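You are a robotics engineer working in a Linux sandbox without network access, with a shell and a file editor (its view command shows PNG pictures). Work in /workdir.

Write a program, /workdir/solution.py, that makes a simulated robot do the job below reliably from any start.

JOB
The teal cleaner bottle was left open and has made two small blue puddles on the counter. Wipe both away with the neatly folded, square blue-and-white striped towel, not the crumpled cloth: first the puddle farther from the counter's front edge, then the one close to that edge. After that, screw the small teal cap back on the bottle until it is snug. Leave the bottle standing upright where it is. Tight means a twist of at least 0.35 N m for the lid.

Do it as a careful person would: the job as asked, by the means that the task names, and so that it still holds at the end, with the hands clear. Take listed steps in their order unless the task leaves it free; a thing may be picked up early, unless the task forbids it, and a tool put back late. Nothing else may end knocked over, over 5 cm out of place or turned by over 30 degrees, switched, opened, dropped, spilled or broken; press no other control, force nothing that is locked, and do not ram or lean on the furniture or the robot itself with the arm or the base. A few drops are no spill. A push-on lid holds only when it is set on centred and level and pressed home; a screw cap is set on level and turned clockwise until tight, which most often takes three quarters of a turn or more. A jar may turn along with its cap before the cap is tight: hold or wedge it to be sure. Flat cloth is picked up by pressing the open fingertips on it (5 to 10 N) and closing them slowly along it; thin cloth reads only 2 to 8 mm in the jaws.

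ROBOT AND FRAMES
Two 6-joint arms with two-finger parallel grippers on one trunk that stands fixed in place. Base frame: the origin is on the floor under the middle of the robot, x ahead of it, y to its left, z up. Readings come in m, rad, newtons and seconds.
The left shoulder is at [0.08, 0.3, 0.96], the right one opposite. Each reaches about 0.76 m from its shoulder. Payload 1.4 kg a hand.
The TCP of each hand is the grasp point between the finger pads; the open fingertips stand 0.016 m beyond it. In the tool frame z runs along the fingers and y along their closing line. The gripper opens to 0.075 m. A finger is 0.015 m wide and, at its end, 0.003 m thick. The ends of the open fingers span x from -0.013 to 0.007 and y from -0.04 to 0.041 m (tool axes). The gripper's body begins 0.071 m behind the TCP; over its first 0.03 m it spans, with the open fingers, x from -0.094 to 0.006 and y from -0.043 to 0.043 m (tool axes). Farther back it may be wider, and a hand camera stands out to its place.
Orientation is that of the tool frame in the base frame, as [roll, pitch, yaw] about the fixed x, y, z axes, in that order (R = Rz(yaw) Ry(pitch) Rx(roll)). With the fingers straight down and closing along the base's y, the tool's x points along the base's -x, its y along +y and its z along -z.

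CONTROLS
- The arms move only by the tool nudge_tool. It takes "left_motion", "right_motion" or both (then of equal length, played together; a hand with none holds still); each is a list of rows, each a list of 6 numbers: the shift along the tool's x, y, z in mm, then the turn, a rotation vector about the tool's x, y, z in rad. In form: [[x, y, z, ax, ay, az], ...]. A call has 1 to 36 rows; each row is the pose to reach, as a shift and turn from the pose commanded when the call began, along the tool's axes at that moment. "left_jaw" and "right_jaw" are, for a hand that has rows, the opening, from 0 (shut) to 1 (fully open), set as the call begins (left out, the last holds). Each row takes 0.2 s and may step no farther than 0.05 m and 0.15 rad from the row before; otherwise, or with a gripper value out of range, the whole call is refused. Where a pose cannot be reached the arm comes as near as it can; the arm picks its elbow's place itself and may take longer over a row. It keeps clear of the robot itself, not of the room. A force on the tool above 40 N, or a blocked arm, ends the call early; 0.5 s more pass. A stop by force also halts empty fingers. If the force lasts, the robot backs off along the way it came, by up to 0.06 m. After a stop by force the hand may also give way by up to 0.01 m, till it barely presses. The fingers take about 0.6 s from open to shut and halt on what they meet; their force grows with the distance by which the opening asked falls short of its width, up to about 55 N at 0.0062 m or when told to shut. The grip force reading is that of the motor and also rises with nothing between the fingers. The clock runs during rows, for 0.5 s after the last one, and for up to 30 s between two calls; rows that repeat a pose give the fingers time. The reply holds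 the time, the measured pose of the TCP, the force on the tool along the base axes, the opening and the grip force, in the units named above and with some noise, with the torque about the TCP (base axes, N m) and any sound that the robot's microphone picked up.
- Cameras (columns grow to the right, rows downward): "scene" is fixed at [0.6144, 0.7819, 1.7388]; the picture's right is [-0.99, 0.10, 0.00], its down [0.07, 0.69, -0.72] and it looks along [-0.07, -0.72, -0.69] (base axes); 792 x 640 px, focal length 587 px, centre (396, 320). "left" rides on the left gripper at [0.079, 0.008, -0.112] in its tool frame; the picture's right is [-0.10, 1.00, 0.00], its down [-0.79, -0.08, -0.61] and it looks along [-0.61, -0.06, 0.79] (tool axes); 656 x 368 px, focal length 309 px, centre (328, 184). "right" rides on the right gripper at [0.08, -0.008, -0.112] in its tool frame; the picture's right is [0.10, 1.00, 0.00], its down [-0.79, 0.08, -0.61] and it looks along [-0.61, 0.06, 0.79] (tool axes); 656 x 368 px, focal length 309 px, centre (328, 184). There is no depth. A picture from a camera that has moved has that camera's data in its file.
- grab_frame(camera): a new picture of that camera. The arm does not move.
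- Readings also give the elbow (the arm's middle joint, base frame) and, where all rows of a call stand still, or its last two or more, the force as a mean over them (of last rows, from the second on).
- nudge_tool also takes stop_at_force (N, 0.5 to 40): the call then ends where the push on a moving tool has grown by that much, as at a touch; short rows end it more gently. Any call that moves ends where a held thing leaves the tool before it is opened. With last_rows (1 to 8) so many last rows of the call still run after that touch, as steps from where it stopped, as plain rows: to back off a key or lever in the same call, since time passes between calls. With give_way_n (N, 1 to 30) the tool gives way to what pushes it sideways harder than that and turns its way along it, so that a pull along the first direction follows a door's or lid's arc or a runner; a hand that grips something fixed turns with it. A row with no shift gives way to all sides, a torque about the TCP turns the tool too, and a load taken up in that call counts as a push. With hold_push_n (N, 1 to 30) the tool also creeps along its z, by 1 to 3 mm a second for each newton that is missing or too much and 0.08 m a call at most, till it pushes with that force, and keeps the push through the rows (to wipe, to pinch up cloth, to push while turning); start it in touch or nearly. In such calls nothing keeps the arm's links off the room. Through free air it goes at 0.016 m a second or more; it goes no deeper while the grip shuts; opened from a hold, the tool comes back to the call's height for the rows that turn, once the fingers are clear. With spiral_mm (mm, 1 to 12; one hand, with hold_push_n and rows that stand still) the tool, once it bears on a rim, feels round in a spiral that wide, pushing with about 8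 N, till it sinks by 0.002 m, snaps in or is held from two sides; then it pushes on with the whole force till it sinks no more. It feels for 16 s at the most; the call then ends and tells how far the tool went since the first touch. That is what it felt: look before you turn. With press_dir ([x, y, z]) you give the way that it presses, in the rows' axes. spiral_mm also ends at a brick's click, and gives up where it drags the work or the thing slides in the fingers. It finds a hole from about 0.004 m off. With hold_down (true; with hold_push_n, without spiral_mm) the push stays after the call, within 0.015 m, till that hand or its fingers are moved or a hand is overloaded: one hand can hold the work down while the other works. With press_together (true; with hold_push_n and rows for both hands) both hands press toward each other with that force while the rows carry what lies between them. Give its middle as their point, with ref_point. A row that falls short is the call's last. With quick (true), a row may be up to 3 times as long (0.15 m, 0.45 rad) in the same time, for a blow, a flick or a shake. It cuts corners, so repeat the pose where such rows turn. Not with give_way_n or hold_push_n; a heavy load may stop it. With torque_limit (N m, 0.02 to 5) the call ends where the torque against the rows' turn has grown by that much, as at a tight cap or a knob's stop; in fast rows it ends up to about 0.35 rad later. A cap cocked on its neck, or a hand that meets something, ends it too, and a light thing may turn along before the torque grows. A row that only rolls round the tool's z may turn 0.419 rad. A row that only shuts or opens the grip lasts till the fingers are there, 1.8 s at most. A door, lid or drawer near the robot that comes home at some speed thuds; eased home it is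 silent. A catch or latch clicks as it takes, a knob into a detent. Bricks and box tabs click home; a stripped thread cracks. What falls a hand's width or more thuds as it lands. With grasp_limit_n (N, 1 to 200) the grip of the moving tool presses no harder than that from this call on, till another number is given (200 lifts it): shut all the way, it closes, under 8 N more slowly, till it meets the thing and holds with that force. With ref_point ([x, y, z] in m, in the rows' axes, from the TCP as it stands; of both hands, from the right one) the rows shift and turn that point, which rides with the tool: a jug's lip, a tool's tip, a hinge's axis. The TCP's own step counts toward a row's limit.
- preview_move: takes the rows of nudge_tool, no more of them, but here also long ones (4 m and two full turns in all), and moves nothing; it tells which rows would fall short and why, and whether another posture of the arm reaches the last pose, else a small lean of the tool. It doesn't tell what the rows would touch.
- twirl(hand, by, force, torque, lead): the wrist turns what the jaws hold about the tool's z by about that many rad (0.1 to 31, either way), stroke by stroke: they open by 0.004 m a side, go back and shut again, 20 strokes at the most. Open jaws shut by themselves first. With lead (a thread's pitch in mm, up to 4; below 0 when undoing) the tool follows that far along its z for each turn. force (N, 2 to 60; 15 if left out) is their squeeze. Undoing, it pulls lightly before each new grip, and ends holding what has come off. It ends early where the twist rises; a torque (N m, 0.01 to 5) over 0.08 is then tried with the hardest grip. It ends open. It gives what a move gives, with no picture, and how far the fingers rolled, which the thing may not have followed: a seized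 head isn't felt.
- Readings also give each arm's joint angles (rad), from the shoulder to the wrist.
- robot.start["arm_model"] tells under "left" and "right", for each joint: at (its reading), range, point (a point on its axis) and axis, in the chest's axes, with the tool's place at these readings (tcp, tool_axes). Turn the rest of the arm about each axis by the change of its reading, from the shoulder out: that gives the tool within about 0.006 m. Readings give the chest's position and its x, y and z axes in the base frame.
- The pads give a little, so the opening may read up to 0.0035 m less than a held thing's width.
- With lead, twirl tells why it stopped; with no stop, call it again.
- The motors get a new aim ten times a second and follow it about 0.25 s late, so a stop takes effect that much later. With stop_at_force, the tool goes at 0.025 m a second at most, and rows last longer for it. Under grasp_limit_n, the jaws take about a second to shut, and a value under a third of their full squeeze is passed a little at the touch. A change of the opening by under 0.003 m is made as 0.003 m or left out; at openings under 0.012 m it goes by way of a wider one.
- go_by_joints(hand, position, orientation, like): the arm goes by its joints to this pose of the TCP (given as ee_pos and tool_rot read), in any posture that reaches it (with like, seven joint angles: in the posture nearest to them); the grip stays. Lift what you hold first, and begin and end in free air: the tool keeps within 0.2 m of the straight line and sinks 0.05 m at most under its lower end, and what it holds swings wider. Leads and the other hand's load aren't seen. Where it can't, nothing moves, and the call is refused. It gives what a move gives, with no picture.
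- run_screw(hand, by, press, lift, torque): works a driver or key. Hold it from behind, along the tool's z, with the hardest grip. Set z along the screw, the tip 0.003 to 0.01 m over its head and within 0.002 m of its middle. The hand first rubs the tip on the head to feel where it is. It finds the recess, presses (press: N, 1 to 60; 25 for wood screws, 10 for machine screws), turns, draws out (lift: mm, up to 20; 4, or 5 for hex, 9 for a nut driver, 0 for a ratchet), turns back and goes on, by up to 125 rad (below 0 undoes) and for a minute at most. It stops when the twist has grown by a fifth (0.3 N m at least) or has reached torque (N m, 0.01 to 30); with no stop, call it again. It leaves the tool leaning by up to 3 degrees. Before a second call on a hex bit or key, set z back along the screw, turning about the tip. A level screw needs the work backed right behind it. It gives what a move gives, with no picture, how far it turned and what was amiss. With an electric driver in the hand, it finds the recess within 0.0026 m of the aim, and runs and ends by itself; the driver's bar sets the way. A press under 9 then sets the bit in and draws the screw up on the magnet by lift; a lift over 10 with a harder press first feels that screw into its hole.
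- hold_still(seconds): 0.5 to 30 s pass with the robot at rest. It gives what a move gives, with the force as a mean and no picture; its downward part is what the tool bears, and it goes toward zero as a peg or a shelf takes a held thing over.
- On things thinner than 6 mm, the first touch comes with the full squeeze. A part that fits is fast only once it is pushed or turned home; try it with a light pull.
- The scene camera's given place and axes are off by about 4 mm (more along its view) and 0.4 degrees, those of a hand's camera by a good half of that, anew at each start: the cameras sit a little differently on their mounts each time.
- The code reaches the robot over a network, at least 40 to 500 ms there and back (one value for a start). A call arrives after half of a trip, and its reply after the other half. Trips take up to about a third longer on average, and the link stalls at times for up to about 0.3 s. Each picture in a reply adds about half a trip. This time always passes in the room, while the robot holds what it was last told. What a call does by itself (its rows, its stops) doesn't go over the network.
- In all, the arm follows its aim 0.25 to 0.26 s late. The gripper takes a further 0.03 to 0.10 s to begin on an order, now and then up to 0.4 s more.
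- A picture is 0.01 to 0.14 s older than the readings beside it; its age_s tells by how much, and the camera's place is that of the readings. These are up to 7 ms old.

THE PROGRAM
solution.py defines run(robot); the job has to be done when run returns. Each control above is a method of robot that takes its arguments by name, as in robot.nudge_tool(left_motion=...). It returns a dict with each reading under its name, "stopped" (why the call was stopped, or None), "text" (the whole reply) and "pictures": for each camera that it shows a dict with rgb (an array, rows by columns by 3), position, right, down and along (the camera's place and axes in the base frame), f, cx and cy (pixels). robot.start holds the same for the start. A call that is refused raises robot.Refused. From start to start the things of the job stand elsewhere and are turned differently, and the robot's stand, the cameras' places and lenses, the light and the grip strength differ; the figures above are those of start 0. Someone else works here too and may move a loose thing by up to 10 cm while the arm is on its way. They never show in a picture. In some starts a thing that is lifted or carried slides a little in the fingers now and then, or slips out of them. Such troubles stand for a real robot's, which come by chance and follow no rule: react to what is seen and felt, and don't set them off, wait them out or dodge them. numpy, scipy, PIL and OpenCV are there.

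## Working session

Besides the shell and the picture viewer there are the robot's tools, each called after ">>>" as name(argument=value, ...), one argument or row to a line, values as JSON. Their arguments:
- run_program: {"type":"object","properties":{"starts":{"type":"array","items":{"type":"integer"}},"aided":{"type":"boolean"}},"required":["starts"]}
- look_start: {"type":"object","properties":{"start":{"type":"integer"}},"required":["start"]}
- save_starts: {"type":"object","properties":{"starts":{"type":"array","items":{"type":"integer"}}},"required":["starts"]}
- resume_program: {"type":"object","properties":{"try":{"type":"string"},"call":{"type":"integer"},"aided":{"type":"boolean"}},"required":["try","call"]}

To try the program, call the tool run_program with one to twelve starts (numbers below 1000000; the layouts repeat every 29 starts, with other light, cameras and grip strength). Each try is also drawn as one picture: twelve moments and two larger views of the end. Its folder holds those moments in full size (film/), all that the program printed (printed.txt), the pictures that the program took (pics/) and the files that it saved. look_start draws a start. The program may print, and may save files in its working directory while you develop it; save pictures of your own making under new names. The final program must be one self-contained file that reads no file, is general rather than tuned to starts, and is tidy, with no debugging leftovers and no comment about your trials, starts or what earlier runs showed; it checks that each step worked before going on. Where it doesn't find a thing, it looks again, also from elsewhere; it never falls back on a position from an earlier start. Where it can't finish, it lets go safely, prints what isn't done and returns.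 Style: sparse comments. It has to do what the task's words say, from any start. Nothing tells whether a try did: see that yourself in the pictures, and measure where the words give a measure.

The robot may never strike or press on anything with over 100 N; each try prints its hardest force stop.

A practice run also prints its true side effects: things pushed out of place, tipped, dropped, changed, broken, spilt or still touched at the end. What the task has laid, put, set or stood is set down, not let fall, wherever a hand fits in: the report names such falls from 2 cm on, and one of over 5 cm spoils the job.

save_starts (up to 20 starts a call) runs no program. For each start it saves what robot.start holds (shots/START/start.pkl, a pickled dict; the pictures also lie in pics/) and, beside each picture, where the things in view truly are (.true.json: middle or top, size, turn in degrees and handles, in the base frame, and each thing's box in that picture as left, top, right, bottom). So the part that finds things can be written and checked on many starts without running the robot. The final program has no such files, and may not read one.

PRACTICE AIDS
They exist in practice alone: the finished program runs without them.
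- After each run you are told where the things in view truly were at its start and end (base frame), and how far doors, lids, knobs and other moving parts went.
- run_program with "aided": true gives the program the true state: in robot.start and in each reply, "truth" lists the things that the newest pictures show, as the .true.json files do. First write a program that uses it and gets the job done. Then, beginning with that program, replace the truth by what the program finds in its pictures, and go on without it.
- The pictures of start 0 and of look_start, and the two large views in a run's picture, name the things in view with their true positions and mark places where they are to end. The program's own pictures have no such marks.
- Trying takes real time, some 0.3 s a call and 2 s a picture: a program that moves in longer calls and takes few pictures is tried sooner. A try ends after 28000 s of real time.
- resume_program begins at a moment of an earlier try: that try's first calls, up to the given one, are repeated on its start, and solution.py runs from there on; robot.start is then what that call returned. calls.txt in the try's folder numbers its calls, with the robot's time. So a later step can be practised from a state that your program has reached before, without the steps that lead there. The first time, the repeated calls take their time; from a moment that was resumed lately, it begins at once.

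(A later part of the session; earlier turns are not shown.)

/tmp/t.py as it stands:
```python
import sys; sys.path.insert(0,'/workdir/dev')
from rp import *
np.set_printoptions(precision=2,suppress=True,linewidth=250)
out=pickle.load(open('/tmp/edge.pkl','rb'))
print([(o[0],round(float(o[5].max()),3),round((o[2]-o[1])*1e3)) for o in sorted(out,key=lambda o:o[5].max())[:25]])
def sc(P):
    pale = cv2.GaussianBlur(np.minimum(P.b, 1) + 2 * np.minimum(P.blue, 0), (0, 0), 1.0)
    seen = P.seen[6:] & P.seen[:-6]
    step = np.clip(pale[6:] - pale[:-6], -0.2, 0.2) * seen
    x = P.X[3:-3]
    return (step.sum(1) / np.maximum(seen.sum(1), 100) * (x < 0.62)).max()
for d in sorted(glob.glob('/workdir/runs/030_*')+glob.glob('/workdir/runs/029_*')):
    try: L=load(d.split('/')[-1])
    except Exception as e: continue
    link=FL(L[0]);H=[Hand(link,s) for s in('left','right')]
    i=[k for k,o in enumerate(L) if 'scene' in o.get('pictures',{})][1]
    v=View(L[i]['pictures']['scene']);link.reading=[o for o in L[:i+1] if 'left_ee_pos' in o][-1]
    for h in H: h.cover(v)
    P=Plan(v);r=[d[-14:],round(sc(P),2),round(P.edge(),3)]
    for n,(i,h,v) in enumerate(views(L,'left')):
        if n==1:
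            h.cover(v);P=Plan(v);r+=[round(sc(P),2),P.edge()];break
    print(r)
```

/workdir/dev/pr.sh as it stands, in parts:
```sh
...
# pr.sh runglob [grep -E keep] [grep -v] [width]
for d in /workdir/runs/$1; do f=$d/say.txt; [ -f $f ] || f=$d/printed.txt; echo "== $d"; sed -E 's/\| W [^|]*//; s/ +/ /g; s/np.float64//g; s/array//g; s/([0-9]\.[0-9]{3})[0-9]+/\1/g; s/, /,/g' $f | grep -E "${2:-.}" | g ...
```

```bash
cd /workdir/dev; sed -i 's/h.cover(v);P=Plan(v);r+=/P=Plan(v);r+=/' /tmp/t.py; OMP_NUM_THREADS=1 python3 /tmp/t.py | sed 's/np.float64//g' | tail -24; cat p1_base.py p2_view.py p3_hand.py
```

```text
['/029_start1979', (0.2), (0.455), (0.2), (0.4570762066433414)]
['/029_start2903', (0.2), (0.309), (0.2), (0.3462403875336639)]
['/029_start2904', (0.2), (0.31), (0.2), (0.32503317200487464)]
['/029_start2905', (0.18), (0.449), (0.2), (0.4659910559670763)]
['/029_start2908', (0.2), (0.299), (0.2), (0.3144815983087221)]
['/029_start2909', (0.2), (0.46), (0.18), (0.4582599272705636)]
['/029_start2910', (0.2), (0.456), (0.19), (0.45948568570765275)]
['/029_start2911', (0.2), (0.462), (0.16), (0.469282128296367)]
['/029_start2913', (0.2), (0.506), (0.2), (0.5266600498170632)]
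['/029_start2914', (0.2), (0.458), (0.2), (0.4546724668913937)]
['/029_start2915', (0.18), (0.456), (0.2), (0.4885353018219061)]
['/029_start2916', (0.2), (0.307), (0.13), (0.283668099931508)]
['/030_start1979', (0.2), (0.455), (0.2), (0.4569810496610472)]
['/030_start2902', (0.19), (0.446), (0.2), (0.4707184489170191)]
['/030_start2918', (0.2), (0.46), (0.2), (0.46004303900496474)]
['/030_start2920', (0.2), (0.449), (0.13), (0.4543290970578489)]
['/030_start2921', (0.2), (0.461), (0.2), (0.4640961898693269)]
['/030_start2924', (0.2), (0.462), (0.16), (0.4755494588392723)]
['/030_start2926', (0.2), (0.461), (0.2), (0.47412146269595246)]
['/030_start2927', (0.2), (0.464), (0.18), (0.4536062954662788)]
['/030_start2928', (0.2), (0.463), (0.2), (0.4797946827513067)]
['/030_start2929', (0.2), (0.446), (0.2), (0.45260336688355013)]
['/030_start2935', (0.2), (0.457), (0.19), (0.44357614235901366)]
['ns/030_start87', (0.17), (0.465), (0.19), (0.46189513031709195)]
import itertools

import cv2
import numpy as np
from scipy.ndimage import map_coordinates
from scipy.optimize import least_squares
from scipy.spatial import ConvexHull
from scipy.spatial.transform import Rotation

# Sizes of the things and of the furniture, in m.
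COUNTER, SLAB = 0.914, 0.03
CAP_R, CAP_H, MOUTH_R = 0.020, 0.024, 0.018
NECK_R, NECK_TOP = 0.0171, 0.2335
SEATED, PERCHED = 0.009, 0.026  # the cap's middle over the neck's top: on the thread, and merely resting there
BOTTLE_PROFILE = np.array([  # height, half length, half width, squareness
    [0.000, 0.0460, 0.0270, 3.0], [0.004, 0.0495, 0.0300, 3.0], [0.155, 0.0498, 0.0300, 2.9],
    [0.166, 0.0480, 0.0290, 2.6], [0.190, 0.0346, 0.0245, 2.3], [0.210, 0.0230, 0.0203, 2.1],
    [0.221, 0.0182, 0.0174, 2.0], [NECK_TOP, NECK_R, NECK_R, 2.0]])
TOWEL_SIDE, TOWEL_H = 0.161, 0.017
JAW_SPAN = 0.075
FINGERTIP = np.array([0.007, 0.0, 0.016])  # its lower corner, in tool axes

UP = np.array([0.0, 0.0, 1.0])
rad = np.radians
norm = np.linalg.norm


class Trouble(Exception):
    pass


def rot(v):
    return Rotation.from_rotvec(v).as_matrix()


def rotvec(R):
    return Rotation.from_matrix(R).as_rotvec()


def unit(v):
    return v / norm(v, axis=-1, keepdims=True)


def heading(angle):
    return np.array([np.cos(angle), np.sin(angle), 0.0])


def wrap(angle, period):
    return (angle + period / 2) % period - period / 2


def aim(yaw, pitch):
    """Tool axes with a level closing line and the fingers pitched below the horizon."""
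    z = heading(yaw) * np.cos(pitch) - UP * np.sin(pitch)
    y = heading(yaw + np.pi / 2)
    return np.column_stack([np.cross(y, z), y, z])


def yaw_of(R):
    return np.arctan2(-R[0, 1], R[1, 1])


def disc(radius):
    return cv2.getStructuringElement(cv2.MORPH_ELLIPSE, (2 * radius + 1,) * 2)


class View:
    """A picture with its camera."""

    def __init__(self, picture):
        self.rgb = picture["rgb"]
        self.img = self.rgb.astype(np.float32)
        self.f = picture["f"]
        self.centre = np.array([picture["cx"], picture["cy"]]) - 0.5
        self.pos = np.array(picture["position"], float)
        axes = np.column_stack([picture["right"], picture["down"], picture["along"]])
        self.R = Rotation.from_matrix(axes).as_matrix()
        self.size = np.array(self.rgb.shape[1::-1])
        self.hidden = np.zeros(self.rgb.shape[:2], np.uint8)
        self.arms = []
        pixels = self.img[::4, ::4].reshape(-1, 3)
        low, high = np.percentile(pixels.min(1), [60, 90])
        white = np.median(pixels[(pixels.min(1) >= low) & (pixels.min(1) <= high)], 0) + 1
        r, g, b = (cv2.GaussianBlur(self.img, (0, 0), 0.7) * (white.mean() / white)).transpose(2, 0, 1)
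        green = (g - r) / (g + r + 25)
        hue = np.clip((0.34 - np.abs(b - g) / (g + 12)) / 0.1, 0, 1)
        self.teal = (green > 0.14) & (hue > 0.5) & (b < 1.1 * g + 4)
        self.tint = (np.sqrt(np.clip((green - 0.02) / 0.16, 0, 1)) * hue).astype(np.float32)

    def project(self, points):
        d = (np.asarray(points) - self.pos) @ self.R
        return self.centre + self.f * d[..., :2] / np.maximum(d[..., 2:], 1e-3)

    def rays(self, uv):
        d = (np.asarray(uv, float) - self.centre) / self.f
        return np.concatenate([d, np.ones_like(d[..., :1])], -1) @ self.R.T

    def on_level(self, uv, z):
        d = self.rays(uv)
        return self.pos + d * (z - self.pos[2]) / np.minimum(d[..., 2:], -1e-6)

    def inside(self, uv, margin=1):
        return np.all((uv >= margin) & (uv <= self.size - 1 - margin), -1)

    def sample(self, layer, uv):
        return map_coordinates(layer, [uv[..., 1], uv[..., 0]], order=1, mode="nearest")

    def hide(self, points, grow=0):
        hull = cv2.convexHull(np.clip(self.project(points), -5000, 5000).astype(np.int32))
        cv2.fillConvexPoly(self.hidden, hull, 1)
        if grow:
            cv2.polylines(self.hidden, [hull], True, 1, 2 * grow)


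def outline(view, foot, axis, radius, height, parts, bevel=0.0):
    """Picture points and outward normals of a cylinder's outline.

    parts maps "top", "foot" and "side" to the share of each that is wanted."""
    toward = view.pos - foot
    level = toward @ axis
    flat = toward - level * axis
    u = unit(flat)
    v = np.cross(axis, u)
    tangent = np.arccos(min(0.99, radius / norm(flat)))
    points, along = [], []
    for name, h, r, far in (("top", height, radius - bevel, level > height), ("foot", 0.0, radius, level < 0)):
        if name in parts:
            a = np.linspace(-1, 1, 25) * parts[name]
            a = np.pi + a * (np.pi - tangent) if far else a * tangent
            c, s = np.cos(a)[:, None], np.sin(a)[:, None]
            points.append(foot + h * axis + r * (c * u + s * v))
            along.append(c * v - s * u)
    if "side" in parts:
        h = np.linspace(*parts["side"], 10)[:, None] * height
        for a in (tangent, -tangent):
            points.append(foot + h * axis + radius * (np.cos(a) * u + np.sin(a) * v))
            along.append(np.tile(axis, (10, 1)))
    points, along = np.vstack(points), np.vstack(along)
    uv = view.project(points)
    normals = unit(view.project(points + 1e-4 * along) - uv) @ [[0, 1], [-1, 0]]
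    middle = view.project(foot + axis * height / 2)
    return uv, normals * np.sign(np.sum(normals * (uv - middle), 1))[:, None]


def search_outline(view, shape, guess, reach):
    """The place within reach of the guess where the shape best borders a teal patch."""
    ray = unit(guess - view.pos)
    distance = norm(guess - view.pos)
    best = (-1.0, guess)
    pad = int(min(220, 1.3 * reach * view.f / distance)) + 2
    layer = np.pad(np.where(view.hidden > 0, np.nan, view.tint), 2 * pad + 8, constant_values=np.nan)
    for scale in np.exp(np.arange(-1, 1.01, 0.25) * min(reach / distance, 0.2)):
        place = view.pos + ray * distance * scale
        uv, normals = shape(place)
        score = np.zeros((2 * pad + 1, 2 * pad + 1), np.float32)
        gap = np.clip(0.0012 * view.f / distance, 1.5, 3.0)
        for point, normal in zip(uv, normals):
            if view.inside(point, 6 - pad):
                (u0, v0), (u1, v1) = np.round([point - gap * normal, point + gap * normal]).astype(int) + pad + 8
                n = 2 * pad + 1
                score += np.nan_to_num(layer[v0:v0 + n, u0:u0 + n] - layer[v1:v1 + n, u1:u1 + n])
        v, u = np.unravel_index(score.argmax(), score.shape)
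        if score[v, u] / len(uv) > best[0]:
            moved = view.rays(view.project(place) + [u - pad, v - pad])
            best = (score[v, u] / len(uv), view.pos + moved * ((place - view.pos) @ view.R[:, 2]))
    return best


def find_edges(view, layer, uv, normals, reach):
    """For each point, how far along its normal the layer falls off, and a weight."""
    steps = np.arange(-reach - 3, reach + 3.01, 0.5)
    at = uv[:, None] + steps[None, :, None] * normals[:, None]
    colour = np.stack([view.sample(view.img[..., k], at) for k in range(3)], -1)
    values = view.sample(layer, at)
    slope = norm(colour[:, 2:] - colour[:, :-2], axis=-1)[:, 5:-5]
    border = np.clip(values[:, :-12] - values[:, 12:], 0, 1)
    offsets = steps[6:-6]
    peak = (slope * border).argmax(1)
    rows = np.arange(len(uv))
    near = (np.abs(offsets - offsets[peak][:, None]) < 1.6) * slope ** 2 + 1e-9
    shift = (near * offsets).sum(1) / near.sum(1)
    weight = np.clip(slope[rows, peak] / 20, 0, 1) * (border[rows, peak] > 0.25)
    clear = view.inside(uv + shift[:, None] * normals, 3) & (view.sample(view.hidden, uv) == 0)
    return uv + shift[:, None] * normals, normals, weight * clear


def fit_outline(view, shape, start, spread, prior=None, hollow=None):
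    """Refines the shape's parameters on the picture's edges; also gives the share of edges that agree.

    hollow is a further shape along which light gives way to dark."""
    x = np.array(start, float)
    prior = start if prior is None else prior
    parts = [(shape, view.tint, 1)] + ([(hollow, np.log(view.img[..., 1] + 8), 2.5)] if hollow else [])
    for reach in (5, 3, 2.5):
        found = [find_edges(view, layer, *part(x), reach * wider) for part, layer, wider in parts]
        edges, normals, weight = (np.concatenate(column) for column in zip(*found))

        def off(y):
            return np.sum((np.vstack([part(y)[0] for part, _, _ in parts]) - edges) * normals, 1)

        x = least_squares(lambda y: np.r_[weight * off(y) / 0.4, (y - prior) / spread], x,
                          loss="soft_l1", x_scale=spread, max_nfev=12).x
    return x, np.mean((weight > 0.15) & (np.abs(off(x)) < 1.2))


def neck_shape(view, axis=UP):
    return lambda top: outline(view, top - 0.016 * axis, axis, NECK_R, 0.016, {"top": 0.95, "side": (0.45, 0.92)})


def cap_shape(view, parts, axis=UP):
    def shape(x):
        a = axis if len(x) == 3 else unit(axis + np.r_[x[3:], 0])
        return outline(view, x[:3] - a * CAP_H / 2, a, CAP_R, CAP_H, parts, bevel=0.0016)

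    return shape


def mouth_shape(view):
    """The near half of the opening of a cap that is seen from below."""
    def shape(x):
        axis = unit(UP + np.r_[x[3:], 0])
        uv, normals = outline(view, x[:3] - axis * (CAP_H / 2 + 0.01), axis, MOUTH_R, 0.01, {"top": 0.7})
        return uv, -normals

    return shape


STANDING_CAP = {"top": 0.9, "foot": 0.9, "side": (0.1, 0.85)}
SCREWED_CAP = {"top": 0.9, "side": (0.1, 0.85)}
HELD_CAP = {"top": 0.55, "foot": 0.97, "side": (0.02, 0.25)}


def locate(view, shape, guess, reach, least=0.5):
    score, place = search_outline(view, shape, guess, reach)
    if score < 0.3:
        return None
    place, share = fit_outline(view, shape, place, np.full(3, 0.02))
    return place if share >= least else None


def box(low, high):
    return np.stack(np.meshgrid(*zip(low, high)), -1).reshape(-1, 3)


def straight_edges(view):
    """Normals of the planes through the camera and each straight edge, and the edges' lengths."""
    grey = np.clip(330 * (view.img.mean(2) / 255) ** 0.6, 0, 255).astype(np.uint8)
    found = cv2.createLineSegmentDetector(cv2.LSD_REFINE_STD, 0.8, 0.6, 1.0).detect(grey)[0]
    ends = np.zeros((0, 2, 2)) if found is None else found.reshape(-1, 2, 2)
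    skip = cv2.dilate(view.hidden | view.teal, np.ones((15, 15), np.uint8))
    lengths = norm(ends[:, 0] - ends[:, 1], axis=1)
    covered = sum(view.sample(skip, ends[:, 0] * t + ends[:, 1] * (1 - t)) for t in (0.1, 0.5, 0.9))
    keep = (lengths > 18) & (covered < 2)
    return unit(np.cross(view.rays(ends[keep, 0]), view.rays(ends[keep, 1]))), lengths[keep]


def hand_hull(opening):
    """Points on the fingers, the gripper's body, the wrist and, last, the camera, in tool axes."""
    half = opening / 2
    finger = np.array([(0.007, half + 0.004, 0.016), (-0.013, half + 0.004, 0.016), (0.007, half + 0.012, -0.015),
                       (0.007, half + 0.022, -0.045), (-0.055, half + 0.022, -0.045), (0.007, half + 0.028, -0.071),
                       (-0.094, half + 0.028, -0.071)])
    return np.vstack([finger, finger * [1, -1, 1], [(-0.044, 0, -0.071), (0.006, 0, -0.071)],
                      box([-0.094, -0.048, -0.1], [0.006, 0.048, -0.071]),
                      box([-0.08, -0.035, -0.2], [-0.01, 0.035, -0.14]),
                      box([0.067, -0.02, -0.124], [0.092, 0.02, -0.1])])


class Hand:
    """One arm. Poses are true ones: the readings corrected by joint offsets that its camera measures."""

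    JOINTS = [0, 1, 3, 4, 5, 6]
    STIFFNESS = np.array([80.0, 80.0, 80.0, 10.0, 10.0, 10.0])
    OFFSET_SPREAD = rad([0.4, 0.4, 0.4, 2.5, 2.5, 3.0])
    EASY = np.array([0.0, 0.4, 1.5, 0.0, 1.57, 0.0])

    def __init__(self, link, side):
        self.link, self.side = link, side
        model = link.reading["arm_model"][side]
        chest = np.array(link.reading["chest position"])
        self.q0 = np.array(model["at"])[self.JOINTS]
        self.axes = unit(np.array(model["axis"])[self.JOINTS])
        self.points = np.array(model["point"])[self.JOINTS] + chest
        self.low, self.high = (np.array(model["range"])[self.JOINTS] + [0.04, -0.04]).T
        self.low[2] = 0.3
        self.shoulder = self.points[0, :2]
        self.p0 = np.array(model["tcp"]) + chest
        self.R0 = Rotation.from_matrix(np.array(model["tool_axes"]).T).as_matrix()
        self.offsets = np.zeros(6)
        self.lines = []
        self.sent = self.read_pose()
        self.adrift = False  # after a row has fallen short, the commanded pose is only roughly known

    def get(self, name):
        return self.link.reading[f"{self.side}_{name}"]

    def angles(self):
        return np.array(self.get("joint angles"))[self.JOINTS]

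    def read_pose(self):
        return np.array(self.get("ee_pos")), Rotation.from_euler("xyz", self.get("tool_rot")).as_matrix()

    def bearing(self, p):
        x, y = np.asarray(p)[:2] - self.shoulder
        return np.arctan2(y, x), np.hypot(x, y)

    def rest_pose(self, swing=0.0):
        return np.r_[self.shoulder, 1.02] + 0.18 * heading(swing), aim(swing, rad(80))

    def chain(self, q):
        R, t, axes, points = np.eye(3), np.zeros(3), [], []
        for axis, point, turn in zip(self.axes, self.points, rot(self.axes * (q - self.q0)[:, None])):
            axes.append(R @ axis)
            points.append(R @ point + t)
            t = t + R @ (point - turn @ point)
            R = R @ turn
        return R @ self.p0 + t, R @ self.R0, np.array(axes), np.array(points)

    def fk(self, q):
        return self.chain(q)[:2]

    def jacobian(self, q):
        p, _, axes, points = self.chain(q)
        return np.vstack([np.cross(axes, p - points).T, axes.T])

    def ik(self, p, R, seed=None, strict=True):
        """Joint readings for a true pose, or None if it is out of reach."""
        q = self.EASY if seed is None else seed
        scale = np.array([1, 1, 1, 0.2, 0.2, 0.2])
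        for _ in range(40):
            at, turned, axes, points = self.chain(q + self.offsets)
            miss = np.r_[p - at, rotvec(R @ turned.T)] * scale
            if norm(miss) < 1e-4:
                return q
            J = np.vstack([np.cross(axes, at - points).T, axes.T]) * scale[:, None]
            step = np.linalg.solve(J.T @ J + 1e-5 * np.eye(6), J.T @ miss)
            barred = (q <= self.low) & (step < 0) | (q >= self.high) & (step > 0)
            if barred.any():
                J = J * ~barred
                step = np.linalg.solve(J.T @ J + 1e-5 * np.eye(6), J.T @ miss)
            if np.abs(step).max() < 1e-4:
                break
            q = np.clip(q + step * min(1, 0.4 / np.abs(step).max()), self.low, self.high)
        return None if strict else q

    def corrected(self, p, R, q):
        (a, A), (b, B) = self.fk(q), self.fk(q + self.offsets)
        return b + B @ A.T @ (p - a), B @ A.T @ R

    def pose(self):
        return self.corrected(*self.read_pose(), self.angles())

    def sent_angles(self):
        q = self.angles()
        for _ in range(4):
            at, turned = self.fk(q)
            J = self.jacobian(q)
            miss = np.r_[self.sent[0] - at, rotvec(self.sent[1] @ turned.T)]
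            q = q + np.linalg.solve(J.T @ J + 1e-6 * np.eye(6), J.T @ miss)
        return q

    def cover(self, view):
        """Marks what this arm hides in another camera's picture."""
        p, R, _, points = self.chain(self.angles() + self.offsets)
        joints = [points[1], points[2], points[3], points[4], p + R @ [-0.044, 0, -0.11]]
        for a, b in zip(joints, joints[1:]):
            view.hide(np.vstack([end + box([-0.04] * 3, [0.04] * 3) for end in (a, b)]), grow=3)
        view.hide(p + hand_hull(self.get("grip_width"))[:-8] @ R.T, grow=5)
        view.hide(p + box([-0.02, -0.02, -0.13], [0.095, 0.02, -0.095]) @ R.T, grow=3)

    def look(self, picture=None, level=False):
        view = View(picture or self.link.picture(self.side))
        p, R = self.read_pose()
        half = self.get("grip_width") / 2
        for s in (-1, 1):
            finger = [(0.007, half + 0.001, 0.016), (0.007, half + 0.004, 0.016), (0.007, half + 0.027, -0.071),
                      (0.0, half + 0.022, -0.045), (-0.08, half + 0.001, -0.06), (-0.08, half + 0.03, -0.07)]
            view.hide(p + np.array(finger) * [1, s, 1] @ R.T)
        view.hide(p + box([-0.09, -0.058, -0.1], [0.007, 0.058, -0.066]) @ R.T)
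        if level:
            self.learn_offsets(view)
        view.pos, view.R = self.corrected(view.pos, view.R, self.angles())
        return view

    def learn_offsets(self, view):
        """Fits the joint offsets so that the room's straight edges run along the base axes."""
        normals, lengths = straight_edges(view)
        q = self.angles()
        if len(lengths) < 6 or any(norm(q - angles) < 0.15 for angles, _, _ in self.lines):
            return
        if not self.lines:
            grid = rad(np.arange(-9, 9.1, 0.75))
            turns = np.stack(np.meshgrid(grid, grid, grid), -1).reshape(-1, 3)
            skew = np.abs(np.einsum("kij,nj->kni", rot(turns), normals)).min(2)
            best = turns[(np.exp(-0.5 * (skew / (0.008 + 0.3 / lengths)) ** 2) @ lengths).argmax()]
            self.offsets[3:] = np.linalg.lstsq(self.jacobian(q)[3:, 3:], best, rcond=0.1)[0]
        self.lines.append((q, normals @ self.fk(q)[1], lengths))
        for gate in (0.03, 0.015, 0.012):
            information, pull = np.diag(self.OFFSET_SPREAD ** -2.0), -self.offsets / self.OFFSET_SPREAD ** 2
            for angles, in_tool, lengths in self.lines:
                _, R, axes, _ = self.chain(angles + self.offsets)
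                n = in_tool @ R.T
                along = np.eye(3)[np.abs(n).argmin(1)]
                skew = np.sum(n * along, 1)
                weight = (1 / (0.003 + 1.5 * lengths ** -1.5)) ** 2 * np.exp(-(skew / (gate + 0.2 / lengths)) ** 2)
                A = np.cross(n, along)
                H, g = A.T @ (A * weight[:, None]), -A.T @ (skew * weight)
                # The arm also flexes a little differently in each posture.
                soften = np.linalg.inv(np.eye(3) + H * rad(0.4) ** 2)
                information = information + axes @ soften @ H @ axes.T
                pull = pull + axes @ soften @ g
            self.offsets = self.offsets + np.linalg.solve(information, pull)

    def send(self, path, jaw=None, **options):
        """Plays joint vectors as rows; tells whether they were cut short."""
        poses = [self.fk(q) for q in path]
        for i in range(0, len(poses), 36):
            p, R = self.sent
            part = poses[i:i + 36]
            rows = [np.r_[R.T @ (a - p) * 1000, rotvec(R.T @ A)].tolist() for a, A in part]
            if jaw is not None:
                options[f"{self.side}_jaw"] = float(np.clip(jaw / JAW_SPAN, 0, 1))
            reply = self.link.call("nudge_tool", **{f"{self.side}_motion": rows}, **options)
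            self.sent = part[-1]
            self.adrift |= "out of reach" in reply["text"]
            if reply["stopped"] or "would meet" in reply["text"]:
                self.sent = self.read_pose()
                return True
        return False

    def spaced(self, waypoints, step=0.035, turn=0.12):
        """Joint vectors from the commanded ones through the waypoints, close enough to be rows."""
        path, a = [], self.sent_angles()
        for b in waypoints:
            places = [self.fk(a + (b - a) * t) for t in np.linspace(0, 1, 5)]
            longest = max(max(norm(p1 - p0) / step, norm(rotvec(R1 @ R0.T)) / turn)
                          for (p0, R0), (p1, R1) in zip(places, places[1:]))
            n = int(max(4 * longest, abs(b[2] - a[2]) / (3.5 * step))) + 1
            path += [a + (b - a) * (k + 1) / n for k in range(n)]
            a = b
        return path

    def reaches(self, p, R, bend=0.3):
        q = self.ik(p, R)
        return q is not None and q[2] >= bend

    def solve(self, p, R, seed=None):
        """Joint readings for a pose, or for one close to it."""
        q = self.ik(p, R, self.angles() if seed is None else seed)
        q = self.ik(p, R, strict=False) if q is None else q
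        if norm(self.fk(q + self.offsets)[0] - p) > 0.025:
            raise Trouble(f"the {self.side} hand cannot reach {np.round(p, 2)}")
        return q

    def swing(self, p, R, step=0.035, **options):
        return self.send(self.spaced([self.solve(p, R)], step), **options)

    def line(self, start, end):
        (a, A), (b, B) = start, end
        turn = rotvec(B @ A.T)
        n = int(max(norm(b - a) / 0.03, norm(turn) / 0.11)) + 1
        path, q = [], self.angles()
        for t in np.arange(1, n + 1) / n:
            q = self.ik(a + (b - a) * t, rot(turn * t) @ A, q, strict=False)
            path.append(q)
        return path

    def move(self, p, R=None, step=0.035, **options):
        here = self.fk(self.sent_angles() + self.offsets)
        return self.send(self.spaced(self.line(here, (p, here[1] if R is None else R)), step), **options)

    def shift(self, by, rows=4, turn=(0, 0, 0), **options):
        """Moves the command on from where it is, so that the lag of the joints carries over."""
        q = self.sent_angles()
        p, R = self.fk(q + self.offsets)
        end = self.ik(p + by, rot(turn) @ R, q, strict=False)
        return self.send(self.spaced([q + (end - q) * (k + 1) / rows for k in range(rows)]), **options)

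    def settle(self, p, R, point=np.zeros(3), flat=0.001, upright=0.003, tries=7):
        """Brings a point of the tool to p against the joints' friction."""
        for _ in range(tries):
            at, turned = self.pose()
            miss, turn = p - at - turned @ point, rotvec(R @ turned.T)
            if norm(miss[:2]) < flat and abs(miss[2]) < upright and norm(turn) < rad(2):
                return True
            self.shift(miss * [1, 1, 0.7], turn=turn * 0.6 * (norm(turn) > rad(1)))
        return False

    def load(self, q, push, drag=np.zeros(3)):
        """The command that presses down, and drags, with these forces from the joint angles q."""
        return q + (drag - push * UP) @ self.jacobian(q)[:3] / self.STIFFNESS

    def grip(self, opening, force=None):
        options = {} if force is None else {"grasp_limit_n": force}
        self.send([self.sent_angles()] * 5, jaw=opening, **options)
        return self.get("grip_width")

    def anchor(self, p, R):
        """An absolute move, after which the commanded pose is known exactly."""
        p, R = self.fk(self.solve(p, R))
        self.link.call("go_by_joints", hand=self.side, position=p.tolist(),
                       orientation=Rotation.from_matrix(R).as_euler("xyz").tolist())
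        self.sent, self.adrift = (p, R), False


class Link:
    def __init__(self, robot):
        self.robot = robot
        self.start = self.reading = robot.start

    def call(self, name, **arguments):
        try:
            self.reading = getattr(self.robot, name)(**arguments)
        except self.robot.Refused as refusal:
            raise Trouble(f"a move was refused ({refusal})") from None
        return self.reading

    def picture(self, camera):
        return self.robot.grab_frame(camera=camera)["pictures"][camera]
```

```bash
cd /workdir/dev; cat p6_cap.py
```

```text
class Capping:
    """The right hand, nearly level, sets the cap on and turns it about the upright; the left holds the bottle."""

    STEEP, FLAT, DIP = rad(11), rad(5), rad(7)
    GRIPPED = np.array([-0.003, 0.0, -0.004])  # the cap's middle in a fresh grip, in tool axes
    TOOL_UP = np.array([-1.0, 0.0, 0.0])  # of a level hand

    def __init__(self, room):
        self.room, self.hand, self.holder = room, room.right, room.left
        self.fresh_grip(self.FLAT)
        self.spot = self.top = self.home = None
        self.yaw = self.dip = self.engaged = 0.0
        self.steep = self.on = self.tight = self.holding = False

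    def fresh_grip(self, pitch):
        self.held, self.slant = self.GRIPPED, rot([0.0, pitch, 0.0])

    @staticmethod
    def has_cap(hand):
        return 0.034 < hand.get("grip_width") < 0.044

    def cap_in(self, view):
        bottle = find_bottle(view)
        if bottle is not None:
            self.room.bottle = bottle
        hide_bottle(view, self.room.bottle)
        return find_cap(view)

    def grasp_pose(self, cap, yaw, pitch):
        R = aim(yaw, pitch)
        p = cap - R @ self.GRIPPED
        return np.r_[p[:2], max(p[2], COUNTER - 0.001 - (R @ FINGERTIP)[2])], R

    def grasps(self, cap, hands, pitches, yaws):
        """Reachable grasps, the one with most room beside the bottle and under the camera first."""
        found = []
        for hand, pitch, yaw, opening in itertools.product(hands, pitches, yaws, (0.066, 0.053)):
            p, R = self.grasp_pose(cap, yaw, pitch)
            camera = p + hand_hull(opening)[-8:] @ R.T
            under = np.maximum(self.room.edge - camera[:, 0], camera[:, 2] - COUNTER).min()
            beside = min(self.room.gaps(p + up * UP, R, opening)[1] for up in (0, 0.06))
            if under > -0.002 and beside > -0.006 and hand.reaches(p, R) and hand.reaches(p + 0.03 * UP, R):
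                score = min(beside, 0.015) + 0.6 * min(under, 0.018) + 0.1 * opening - 0.003 * abs(yaw)
                found.append((score, hand, yaw, pitch, opening))
        return [grasp[1:] for grasp in sorted(found, key=lambda grasp: -grasp[0])]

    def level_pitch(self):
        """The steepest of the level grasps from which the arm still dips the cap over the neck."""
        radial = self.hand.bearing(self.room.bottle)[0]
        over = self.room.bottle[:3] + (NECK_TOP + 0.04) * UP + 0.025 * heading(radial)
        return next((pitch for pitch in np.linspace(self.STEEP, self.FLAT, 4)
                     if self.hand.reaches(over, aim(radial, pitch + self.DIP), bend=0.5)), self.FLAT)

    def level_grasps(self, cap):
        return self.grasps(cap, [self.hand], [self.level_pitch()], rad(np.arange(-30, 31, 6)))

    def grasp_for(self, cap, level):
        grasps = self.level_grasps(cap) if level else []
        grasps = grasps or self.grasps(cap, [self.hand, self.holder], rad([55, 46, 39]), rad(np.arange(-70, 71, 10)))
        if not grasps:
            raise Trouble("the cap cannot be reached")
        return grasps[0]

    def view_of(self, cap, hand, yaw, pitch, back, up, gap):
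        p, R = cap - back * heading(yaw) + up * UP, aim(yaw, pitch)
        while hand.bearing(p)[1] > 0.4 and not hand.reaches(p, R, bend=0.6):
            p = p - 0.01 * heading(hand.bearing(p)[0])
        while self.room.gaps(p, R, hand.get("grip_width"))[1] < gap:
            p = p + 0.005 * unit((cap - self.room.bottle[:3]) * [1, 1, 0])
        self.room.travel(hand, p, R)
        return hand.look(level=True)

    def inspect(self, cap, hand):
        """Measures the cap, the bottle and the counter's edge in one picture."""
        room = self.room
        view = self.view_of(cap, hand, 0.4 * hand.bearing(cap)[0], rad(62), 0.14, 0.1, 0.04)
        bottle, share = fit_bottle(view, room.bottle[:3], 0.03, [room.bottle[3]])
        edge = Plan(view).edge()
        say('inspect', bottle, share, edge, room.edge)
        if edge is not None and abs(edge - room.edge) < 0.035:
            room.edge = edge
        place = locate(view, cap_shape(view, STANDING_CAP), cap, 0.035)
        if place is None:
            return None
        place = view.on_level(view.project(place), cap[2])
        say('close look', place, place - cap)
        # The view from afar errs alike for the cap and the bottle.
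        feet = [room.bottle[:3] + (place - cap) * (norm(place - cap) < 0.025)]
        if share > 0.1:
            feet.append(view.on_level(view.project(bottle[:3]), COUNTER))
        room.bottle[:2] = np.mean([foot for foot in feet if norm((foot - feet[0])[:2]) < 0.035], 0)[:2]
        say('bottle now', room.bottle)
        return place

    def take(self, cap, level):
        """Tries to pick the cap off the counter; gives the hand and its pitch, or None if the cap is not there."""
        hand = self.hand if cap[1] < 0.15 else self.holder
        hand.grip(0.066)
        cap = self.inspect(cap, hand)
        if cap is None:
            return None
        chosen, yaw, pitch, opening = self.grasp_for(cap, level)
        say('grasp', chosen.side, np.degrees([yaw, pitch]), opening)
        if chosen is not hand:
            self.room.rest(hand)
            hand = chosen
        hand.grip(opening)
        view = self.view_of(cap, hand, yaw, max(pitch, rad(40)), 0.05, 0.06, 0.008)
        place = locate(view, cap_shape(view, STANDING_CAP), cap, 0.025)
        say('close look', place)
        if place is None:
            return None
        cap = np.r_[place[:2], (place[2] + 2 * cap[2]) / 3]
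        p, R = self.spot = self.grasp_pose(cap - 0.003 * heading(yaw), yaw, pitch)
        self.steep = pitch > self.STEEP
        hand.move(p + 0.04 * UP, R, step=0.02)
        hand.settle(p + 0.035 * UP, R, flat=0.002, upright=0.01, tries=2)
        hand.move(p + 0.004 * UP, R, step=0.01)
        hand.settle(p, R, flat=0.0015, upright=0.0025, tries=5)
        say('at cap', (hand.pose()[0] - p) * 1e3)
        if hand.pose()[0][2] < p[2] + 0.008:
            hand.grip(0.0, 25)
        say('gripped', hand.get('grip_width'))
        if not self.has_cap(hand):
            hand.grip(opening)
        hand.move(p + 0.05 * UP - 0.005 * heading(yaw), R, step=0.012)
        return hand, pitch

    def lay_down(self, hand, p, R):
        self.room.travel(hand, p + 0.04 * UP, R, step=0.025)
        hand.move(p + 0.004 * UP, R, step=0.01)
        hand.settle(p - 0.002 * UP, R, flat=0.004, upright=0.003, tries=3)
        hand.grip(0.055)
        hand.move(p + 0.06 * UP, R, step=0.015)

    def put_down(self):
        for hand in (self.hand, self.holder):
            if self.has_cap(hand):
                self.lay_down(hand, *self.spot)
                self.room.rest(hand)

    def bring_forward(self, hand, pitch):
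        """Sets the cap down by the edge, where the camera under a level hand hangs clear of the counter."""
        sites = [np.array([self.room.edge + 0.065, y, COUNTER + CAP_H / 2]) for y in np.arange(-0.4, 0.16, 0.02)]
        for site in sorted(sites, key=lambda site: norm(site - hand.pose()[0])):
            p, R = self.grasp_pose(site, hand.bearing(site)[0], pitch)
            if (norm(site[:2] - self.room.bottle[:2]) > 0.12 and self.room.gaps(p, R, 0.055)[1] > 0.03
                    and hand.reaches(p, R, bend=0.6) and self.level_grasps(site)):
                return self.lay_down(hand, p, R)
        raise Trouble("there is no room for the cap by the edge")

    def seek(self, level):
        self.room.rest_both()
        for view in self.room.lookouts((self.holder, self.hand)):
            cap = self.cap_in(view)
            say('cap', cap, self.room.bottle)
            if cap is not None:
                self.room.rest_both()
                taken = self.take(cap, level)
                if taken:
                    return taken
                self.room.rest_both()
        raise Trouble("the cap was not found")

    def fetch(self):
        misses = 0
        for _ in range(6):
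            hand, pitch = self.seek(level=misses % 3 < 2)
            if not self.has_cap(hand):
                misses += 1
            elif self.steep:
                self.bring_forward(hand, pitch)
                misses = 0
            else:
                self.fresh_grip(pitch)
                return
        raise Trouble("the cap could not be picked up")

    def pose(self, centre, yaw):
        R = aim(yaw, self.dip) @ self.slant
        return centre - R @ self.held, R

    def centre(self):
        p, R = self.hand.pose()
        return p + R @ self.held

    def settle(self, centre, yaw, **options):
        return self.hand.settle(centre, self.pose(centre, yaw)[1], self.held, **options)

    def headings(self, top, rise=0.012):
        """The headings, from low to high, from which the hand can work the cap."""
        yaws = self.hand.bearing(top)[0] + rad(np.arange(-44, 45, 4))
        return [yaw for yaw in yaws if self.hand.reaches(*self.pose(top + rise * UP, yaw), bend=0.5)]

    def sweep(self, top):
        yaws = self.headings(top)
        if len(yaws) < 3:
            raise Trouble("the bottle's top is out of reach")
        return yaws[0], yaws[-1]

    def sight(self, neck, reach, level=False):
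        """Measures the cap in the fingers and the neck's top in one picture, so that their errors cancel."""
        if not self.has_cap(self.hand):
            raise Trouble("the cap slipped out of the fingers")
        view = self.hand.look(level=level)
        neck = locate(view, neck_shape(view), neck, reach)
        if neck is None:
            raise Trouble("the bottle's neck was not where it had been")
        view.hidden[:] = 0
        p, R = self.hand.pose()
        shape = cap_shape(view, HELD_CAP)
        axis = R @ self.slant.T @ self.TOOL_UP
        fit = np.r_[search_outline(view, shape, self.centre(), 0.015)[1], axis[:2] / axis[2]]
        spread = np.array([0.02, 0.02, 0.02, 0.15, 0.15])
        for _ in range(2):
            fit, share = fit_outline(view, shape, fit, spread, hollow=mouth_shape(view))
        if share > 0.55:
            self.held = R.T @ (fit[:3] - p)
            self.slant = rot(np.cross(R.T @ unit(UP + np.r_[fit[3:], 0]), self.TOOL_UP))
        say('sight', neck, 'held', self.held * 1e3, np.degrees(rotvec(self.slant)).round(1), np.degrees(fit[3:]).round(1), round(share, 2), (fit[:3] - neck) * 1e3)
        return neck

    def hook(self, neck, ahead):
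        """Lets the cap's dipped far edge down behind the neck and draws it back until the near edge drops too."""
        forward = heading(self.yaw)
        self.settle(neck + ahead * forward + 0.035 * UP, self.yaw, flat=0.001, upright=0.003, tries=5)
        before = 1.0
        for _ in range(18):
            centre = self.centre()
            height = centre[2] - neck[2]
            p, R = self.hand.fk(self.hand.sent_angles() + self.hand.offsets)  # dbg
            say('  hook', (centre - neck) @ rot(UP * self.yaw) * 1e3, round((centre - p - R @ self.held)[2] * 1e3))
            if height < 0.019:
                return True
            resting = height < 0.0255 or height < 0.029 and before - height < 0.0007
            ahead, before = ahead - 0.0013 * resting, height
            if ahead < -0.007 or not self.has_cap(self.hand):
                break
            aside = np.clip((neck + ahead * forward - centre)[:2], -0.003, 0.003)
            self.hand.shift(np.r_[aside, -0.0015 if resting else -0.0035], rows=3)
        return False

    def press_home(self, neck):
        """Levels the cap and presses it down; tells whether it sits on the thread."""
        self.top, self.dip = np.r_[(self.centre() + neck)[:2] / 2, neck[2] + SEATED], 0.0
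        self.twist(self.yaw, push=2.0)
        say('seated', (self.centre() - self.top) * 1e3)
        return self.has_cap(self.hand) and abs(self.centre()[2] - self.top[2]) < 0.007

    def dip_over(self, neck):
        """Chooses the dip, and a heading that leaves room for a long first turn."""
        self.yaw = self.hand.bearing(neck)[0]
        for self.dip in np.linspace(self.DIP, self.DIP / 2, 4):
            yaws = self.headings(neck + 0.005 * heading(self.yaw), rise=0.038)
            if yaws:
                self.yaw = max(self.yaw, yaws[-1] - rad(4) * (len(yaws) < 20))
                return

    def seat(self):
        neck = self.room.bottle[:3] + NECK_TOP * UP
        radial, self.dip = self.hand.bearing(neck)[0], 0.0
        self.room.travel(self.hand, *self.pose(neck + 0.04 * UP - 0.11 * heading(radial), radial), step=0.03)
        self.room.bottle = self.bottle_pose()
        neck = self.sight(self.room.bottle[:3] + NECK_TOP * UP, 0.04, level=True)
        self.hand.move(*self.pose(neck + 0.052 * UP - 0.07 * heading(radial), radial), step=0.025)
        self.hand.move(*self.pose(neck + 0.05 * UP, radial), step=0.025)
        for ahead in (0.004, 0.006, 0.004, 0.008):
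            self.dip_over(neck)
            say('dip', np.degrees([self.dip, self.yaw - radial]))
            self.hand.move(*self.pose(neck + 0.046 * UP, self.yaw), step=0.02)
            for _ in range(3):
                self.settle(neck + 0.003 * heading(self.yaw) + 0.039 * UP, self.yaw, flat=0.002, upright=0.004, tries=4)
                before, neck = neck, self.sight(neck, 0.02)
                if norm(neck - before) < 0.004:
                    break
            if self.hook(neck, ahead) and self.press_home(neck):
                self.on, self.engaged = True, 0.0
                self.room.bottle[:2] = self.top[:2]
                if self.home is None:
                    self.home = self.room.bottle.copy()
                return
            self.lift_off(neck)
        raise Trouble("the cap would not go over the neck")

    def lift_off(self, neck):
        for _ in range(5):
            if self.centre()[2] < neck[2] + 0.036:
                self.hand.shift(0.016 * UP)

    def side_view(self):
        view = self.room.overlook(self.holder, self.room.bottle, apart=0.33)
        self.room.rest(self.holder)
        return view

    def bottle_pose(self, turn=0.0, spread=0.3):
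        """The bottle's foot and yaw; of the two yaws that look alike, the one nearer to what is expected."""
        expected = self.room.bottle[3] + turn
        yaws = expected + np.arange(-spread, spread + 0.01, 0.3)
        best = (None, 0.0)
        for source in (self.room.scene, self.side_view):
            view = source()
            fit = fit_bottle(view, self.room.bottle[:3], 0.035, yaws, self.on)
            if fit[1] < 0.4 and not (self.on and self.has_cap(self.hand)):
                fit = find_bottle(view), 0.4
            say('bottle', fit[0], None if fit[0] is None else np.degrees(fit[0][3]), fit[1])
            if fit[0] is not None and fit[1] > best[1]:
                best = fit
            if best[1] > 0.54:
                break
        if best[1] < 0.3:
            raise Trouble("the bottle was lost from view")
        foot = self.centre() if self.on and self.has_cap(self.hand) else best[0]
        return np.r_[foot[:2], COUNTER, expected + wrap(best[0][3] - expected, np.pi)]

    def twist(self, yaw, push=0.0):
        """Swings the hand about the bottle's axis to this heading."""
        path, q = [], None
        for step in np.linspace(self.yaw, yaw, int(abs(yaw - self.yaw) / 0.09) + 2):
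            q = self.hand.solve(*self.pose(self.top, step), q)
            path.append(self.hand.load(q, push))
        self.yaw = yaw
        if self.hand.send(self.hand.spaced(path)):
            raise Trouble("the hand was stopped while it turned the cap")

    def relax(self):
        self.yaw = yaw_of(self.hand.pose()[1] @ self.slant.T)
        self.twist(self.yaw)

    def release(self):
        if self.has_cap(self.hand):
            self.relax()
        self.hand.grip(0.068)
        self.fresh_grip(self.FLAT)

    def regrip(self, yaw):
        if self.has_cap(self.hand):
            self.release()
        self.twist(yaw)
        view = self.hand.look()
        top = locate(view, cap_shape(view, SCREWED_CAP), self.top, 0.015, least=0.2)
        say('regrip', top, self.top)
        if top is not None and abs(top[2] - self.top[2]) < 0.008:
            self.top = top
        self.settle(self.top, yaw, flat=0.0015, upright=0.002, tries=5)
        self.hand.grip(0.0, 45)
        if not self.has_cap(self.hand):
            raise Trouble("the fingers missed the cap on the bottle")

    def approach(self):
        """Looks at the bottle's top from afar and takes hold of the cap; tells whether it was there."""
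        top = self.room.bottle[:3] + (NECK_TOP + SEATED) * UP
        self.yaw, self.dip = self.hand.bearing(top)[0], 0.0
        self.hand.grip(0.068)
        self.fresh_grip(self.FLAT)
        for back, reach in ((0.12, 0.04), (0.06, 0.02)):
            self.room.travel(self.hand, *self.pose(top - back * heading(self.yaw), self.yaw), step=0.025)
            view = self.hand.look(level=True)
            rise = teal_rise(view, top)
            say('rise', rise * 1e3)
            if rise < 0.009 and not self.tight:
                self.on = False
                return False
            top[2] = COUNTER + NECK_TOP + np.clip(rise - CAP_H / 2, SEATED, PERCHED)
            top = locate(view, cap_shape(view, SCREWED_CAP), top, reach, least=0.3)
            if top is None:
                raise Trouble("the cap was not seen on the bottle")
        self.top, self.room.bottle[:2] = top, top[:2]
        self.on = self.tight or top[2] < COUNTER + NECK_TOP + (SEATED + PERCHED) / 2
        self.hand.move(*self.pose(top, self.yaw), step=0.015)
        self.regrip(self.yaw)
        if not self.on:
            self.lift_off(top - PERCHED * UP)
        elif self.home is None:
            self.home = self.room.bottle.copy()
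        return True

    def hold_pose(self, foot, yaw, back=0.02, up=0.0, pitch=STEEP):
        return np.r_[foot[:2], COUNTER + 0.1 + up] - back * heading(yaw), aim(yaw, pitch)

    def hold_headings(self, foot, bend=0.75):
        yaws = self.holder.bearing(foot)[0] + rad(np.arange(-24, 9, 4))
        return [yaw for yaw in yaws if self.holder.reaches(*self.hold_pose(foot, yaw), bend=bend)]

    def holdable(self):
        """Whether the bottle's narrow side faces the left hand, within its reach."""
        bottle = self.room.bottle
        return any(abs(wrap(bottle[3] - yaw, np.pi)) < rad(5) for yaw in self.hold_headings(bottle))

    def way_into_reach(self):
        """The least shift and turn of the bottle after which the left hand can hold it with ease."""
        bottle = self.room.bottle
        for shift in np.arange(0, 0.35, 0.01):
            foot = bottle[:3] - shift * heading(self.holder.bearing(bottle)[0])
            foot[0] = max(foot[0], min(bottle[0], self.room.edge + 0.08))
            yaws = self.hold_headings(foot, bend=0.95)
            if len(yaws) > 3:
                off = wrap((yaws[0] + yaws[-1]) / 2 - bottle[3], np.pi)
                return foot - bottle[:3], off - np.clip(off, -rad(4), rad(4))
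        raise Trouble("the left hand cannot get at the bottle")

    def carry(self, top, turn):
        """Lifts the bottle just clear of the counter by its cap and sets it down with its top there, turned."""
        hand, start, yaw = self.hand, self.top, self.yaw
        q = hand.solve(*self.pose(start + 0.008 * UP, yaw))
        before, floor = hand.look(), self.centre()[2]
        for lift in np.arange(1.5, 6.5, 0.6):
            hand.send(hand.spaced([hand.load(q, -lift)] * 3))
            if self.centre()[2] > floor + 0.006:
                break
        followed = hand.look().teal.sum() / before.teal.sum()
        say('lifted', lift, (self.centre()[2] - floor) * 1e3, followed)
        if followed < 0.95 and not self.tight:
            self.engaged = 0.0
            self.twist(yaw, push=2.0)
            raise Trouble("the thread had not caught yet")
        n = int(max(norm(top - start) / 0.02, abs(turn) / 0.18)) + 1
        for k in range(n):
            path = []
            for share in (k + np.arange(1, 4) / 3) / n:
                q = hand.solve(*self.pose(start + (top - start) * share + 0.008 * UP, yaw + turn * share), q)
                path.append(hand.load(q, -lift))
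            self.top, self.yaw = start + (top - start) * share, yaw + turn * share
            self.room.bottle = self.room.bottle + np.r_[(top - start)[:2], 0, turn] / n
            if hand.send(hand.spaced(path)) or not self.has_cap(hand):
                raise Trouble("the bottle slipped while it was moved")
            lift += 50 * (floor + 0.009 - self.centre()[2])
            hand.look(); say('  carry', (self.centre()[2] - floor) * 1e3, lift)
        q = hand.solve(*self.pose(top, self.yaw), q)
        hand.send(hand.spaced([hand.load(q, push) for push in np.linspace(-lift, 1.5, 12)], step=0.01))

    def move_bottle(self, shift, turn):
        """Turns the bottle by its cap; it is lifted only if it has to be shifted too."""
        top = self.top + shift
        for _ in range(4):
            (low, high), (end_low, end_high) = self.sweep(self.top), self.sweep(top)
            part = np.clip(turn, end_low - high, end_high - low)
            first, last = max(low, end_low - part), min(high, end_high - part)
            if not first - 0.05 < self.yaw < last + 0.05:
                self.regrip((first + last) / 2)
            if shift.any() and (norm(top - self.top) > 0.012 or not self.tight):
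                self.carry(top, part)
            else:
                self.twist(self.yaw + part)
                self.room.bottle[3] += part
            turn -= part
            if abs(turn) < rad(4):
                break
        self.room.bottle = self.bottle_pose()

    def run_down(self):
        """Turns the cap one-handed. The bottle turns along by degrees, until the left hand can take it."""
        for _ in range(14):
            if self.holdable():
                return
            yaws, bottle_yaw = self.hold_headings(self.room.bottle), self.room.bottle[3]
            if len(yaws) < 3 and self.engaged > rad(95):
                say('into reach', self.way_into_reach())
                self.move_bottle(*self.way_into_reach())
                continue
            low, high = self.sweep(self.top)
            if self.yaw < low + 0.2:
                self.regrip(high)
            stroke = min(self.yaw - low, np.pi if len(yaws) < 3 else (bottle_yaw - yaws[0]) % np.pi)
            self.twist(self.yaw - stroke, push=3.5)
            self.twist(self.yaw)
            self.room.bottle = self.bottle_pose(-stroke / 2, 0.9)
            dragged = bottle_yaw - self.room.bottle[3]
            self.engaged += (stroke - dragged) * (1.0 if dragged > rad(8) else 0.4)
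            say('engaged', np.degrees([stroke, self.engaged]), (self.centre() - self.top) * 1e3)
        raise Trouble("the bottle would not come round for the left hand")

    def hold(self):
        holder, bottle = self.holder, self.room.bottle
        radial = holder.bearing(bottle)[0]
        yaw = radial + np.clip(wrap(bottle[3] - radial, np.pi), rad(-27), rad(11))
        holder.grip(JAW_SPAN)
        seen = False
        for back, up, pitch in ((0.22, 0.06, 25), (0.16, 0.03, 14)):
            self.room.travel(holder, *self.hold_pose(bottle, yaw, back, up, rad(pitch)))
            fit, share = fit_bottle(holder.look(level=True), bottle[:3], 0.035, [bottle[3]], capped=True)
            say('left sees', fit, share)
            if share > 0.3:
                bottle, seen = np.r_[fit[:3], bottle[3]], True
        if not seen:
            raise Trouble("the left hand does not see the bottle")
        p, R = self.hold_pose(bottle, yaw, 0.085)
        holder.move(p, R, step=0.02)
        holder.settle(p, R, flat=0.0015, upright=0.006, tries=4)
        self.holding = True
        holder.shift(0.067 * heading(yaw), rows=8)
        width = holder.grip(0.0, 25)
        say('left grip', width, (holder.pose()[0] - self.hold_pose(bottle, yaw)[0]) * 1e3)
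        if not 0.052 < width < 0.066:
            raise Trouble("the left hand did not get hold of the bottle")
        return yaw

    def unhold(self):
        if self.holding:
            self.holder.grip(JAW_SPAN)
            yaw = yaw_of(self.holder.pose()[1])
            self.holder.shift(-0.11 * heading(yaw) + 0.015 * UP, rows=9)
            self.room.bottle[3] += wrap(yaw - self.room.bottle[3], np.pi)
            self.holding = False

    def tighten(self, held_from):
        for stroke in range(12):
            low, high = self.sweep(self.top)
            low = max(low, held_from + rad(42))
            if stroke:
                self.regrip(high)
            twists = np.zeros(2)
            while self.yaw > low + 0.03:
                self.twist(max(low, self.yaw - (0.15 if twists[0] < 0.28 else 0.05)), push=2.0)
                twists = np.array([self.hand.get("ft_torque")[2], -self.holder.get("ft_torque")[2]])
                self.hand.look(); say('  twist', round(np.degrees(self.yaw)), twists, round(np.degrees(yaw_of(self.hand.pose()[1]) - self.yaw), 1))
                if twists[0] > 0.7 and twists[1] > 0.45 or twists[0] > 0.95:
                    self.tight = True
                    self.relax()
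                    return
        raise Trouble("the cap did not get tight")

    def screw(self):
        self.run_down()
        high = self.sweep(self.top)[1]
        if self.yaw < high - 0.1:
            self.regrip(high)
        self.tighten(self.hold())
        self.unhold()
        self.room.rest(self.holder)
        self.room.bottle = self.bottle_pose()

    def way_home(self):
        way = self.home - self.room.bottle
        return np.r_[way[:2], 0], wrap(way[3], 2 * np.pi)

    def in_place(self, distance=0.04, angle=rad(20)):
        return self.home is None or norm(self.way_home()[0]) < distance and abs(self.way_home()[1]) < angle

    def put_back(self):
        for _ in range(4):
            say('back', self.way_home()[0] * 1e3, np.degrees(self.way_home()[1]))
            if self.in_place(0.015, rad(10)):
                break
            if not self.has_cap(self.hand):
                self.approach()
            shift, turn = self.way_home()
            self.move_bottle(shift * (norm(shift) > 0.013), turn)
        self.recover()
        if not self.in_place():
            raise Trouble("the bottle is not back in its place")

    def finish(self):
        """Goes on from wherever the cap is now."""
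        if not self.tight:
            if self.steep:
                self.put_down()
            if not self.has_cap(self.hand) and not (self.spot and self.approach()):
                self.fetch()
            if not self.on:
                self.seat()
            self.screw()
        self.put_back()

    def back_off(self):
        self.unhold()
        neck = self.room.bottle[:3] + NECK_TOP * UP
        carrying = self.has_cap(self.hand) and not self.on
        if norm(self.centre() - neck) < 0.08:
            if carrying:
                self.lift_off(neck)
            else:
                self.release()
            self.hand.shift(-0.09 * heading(yaw_of(self.hand.pose()[1])), rows=7)
        self.room.rest(self.holder)
        if not carrying:
            self.room.rest(self.hand)

    def recover(self):
        self.back_off()
        self.room.bottle = self.bottle_pose(0.0, 1.5)

    def let_go(self):
        self.back_off()
        self.put_down()
```

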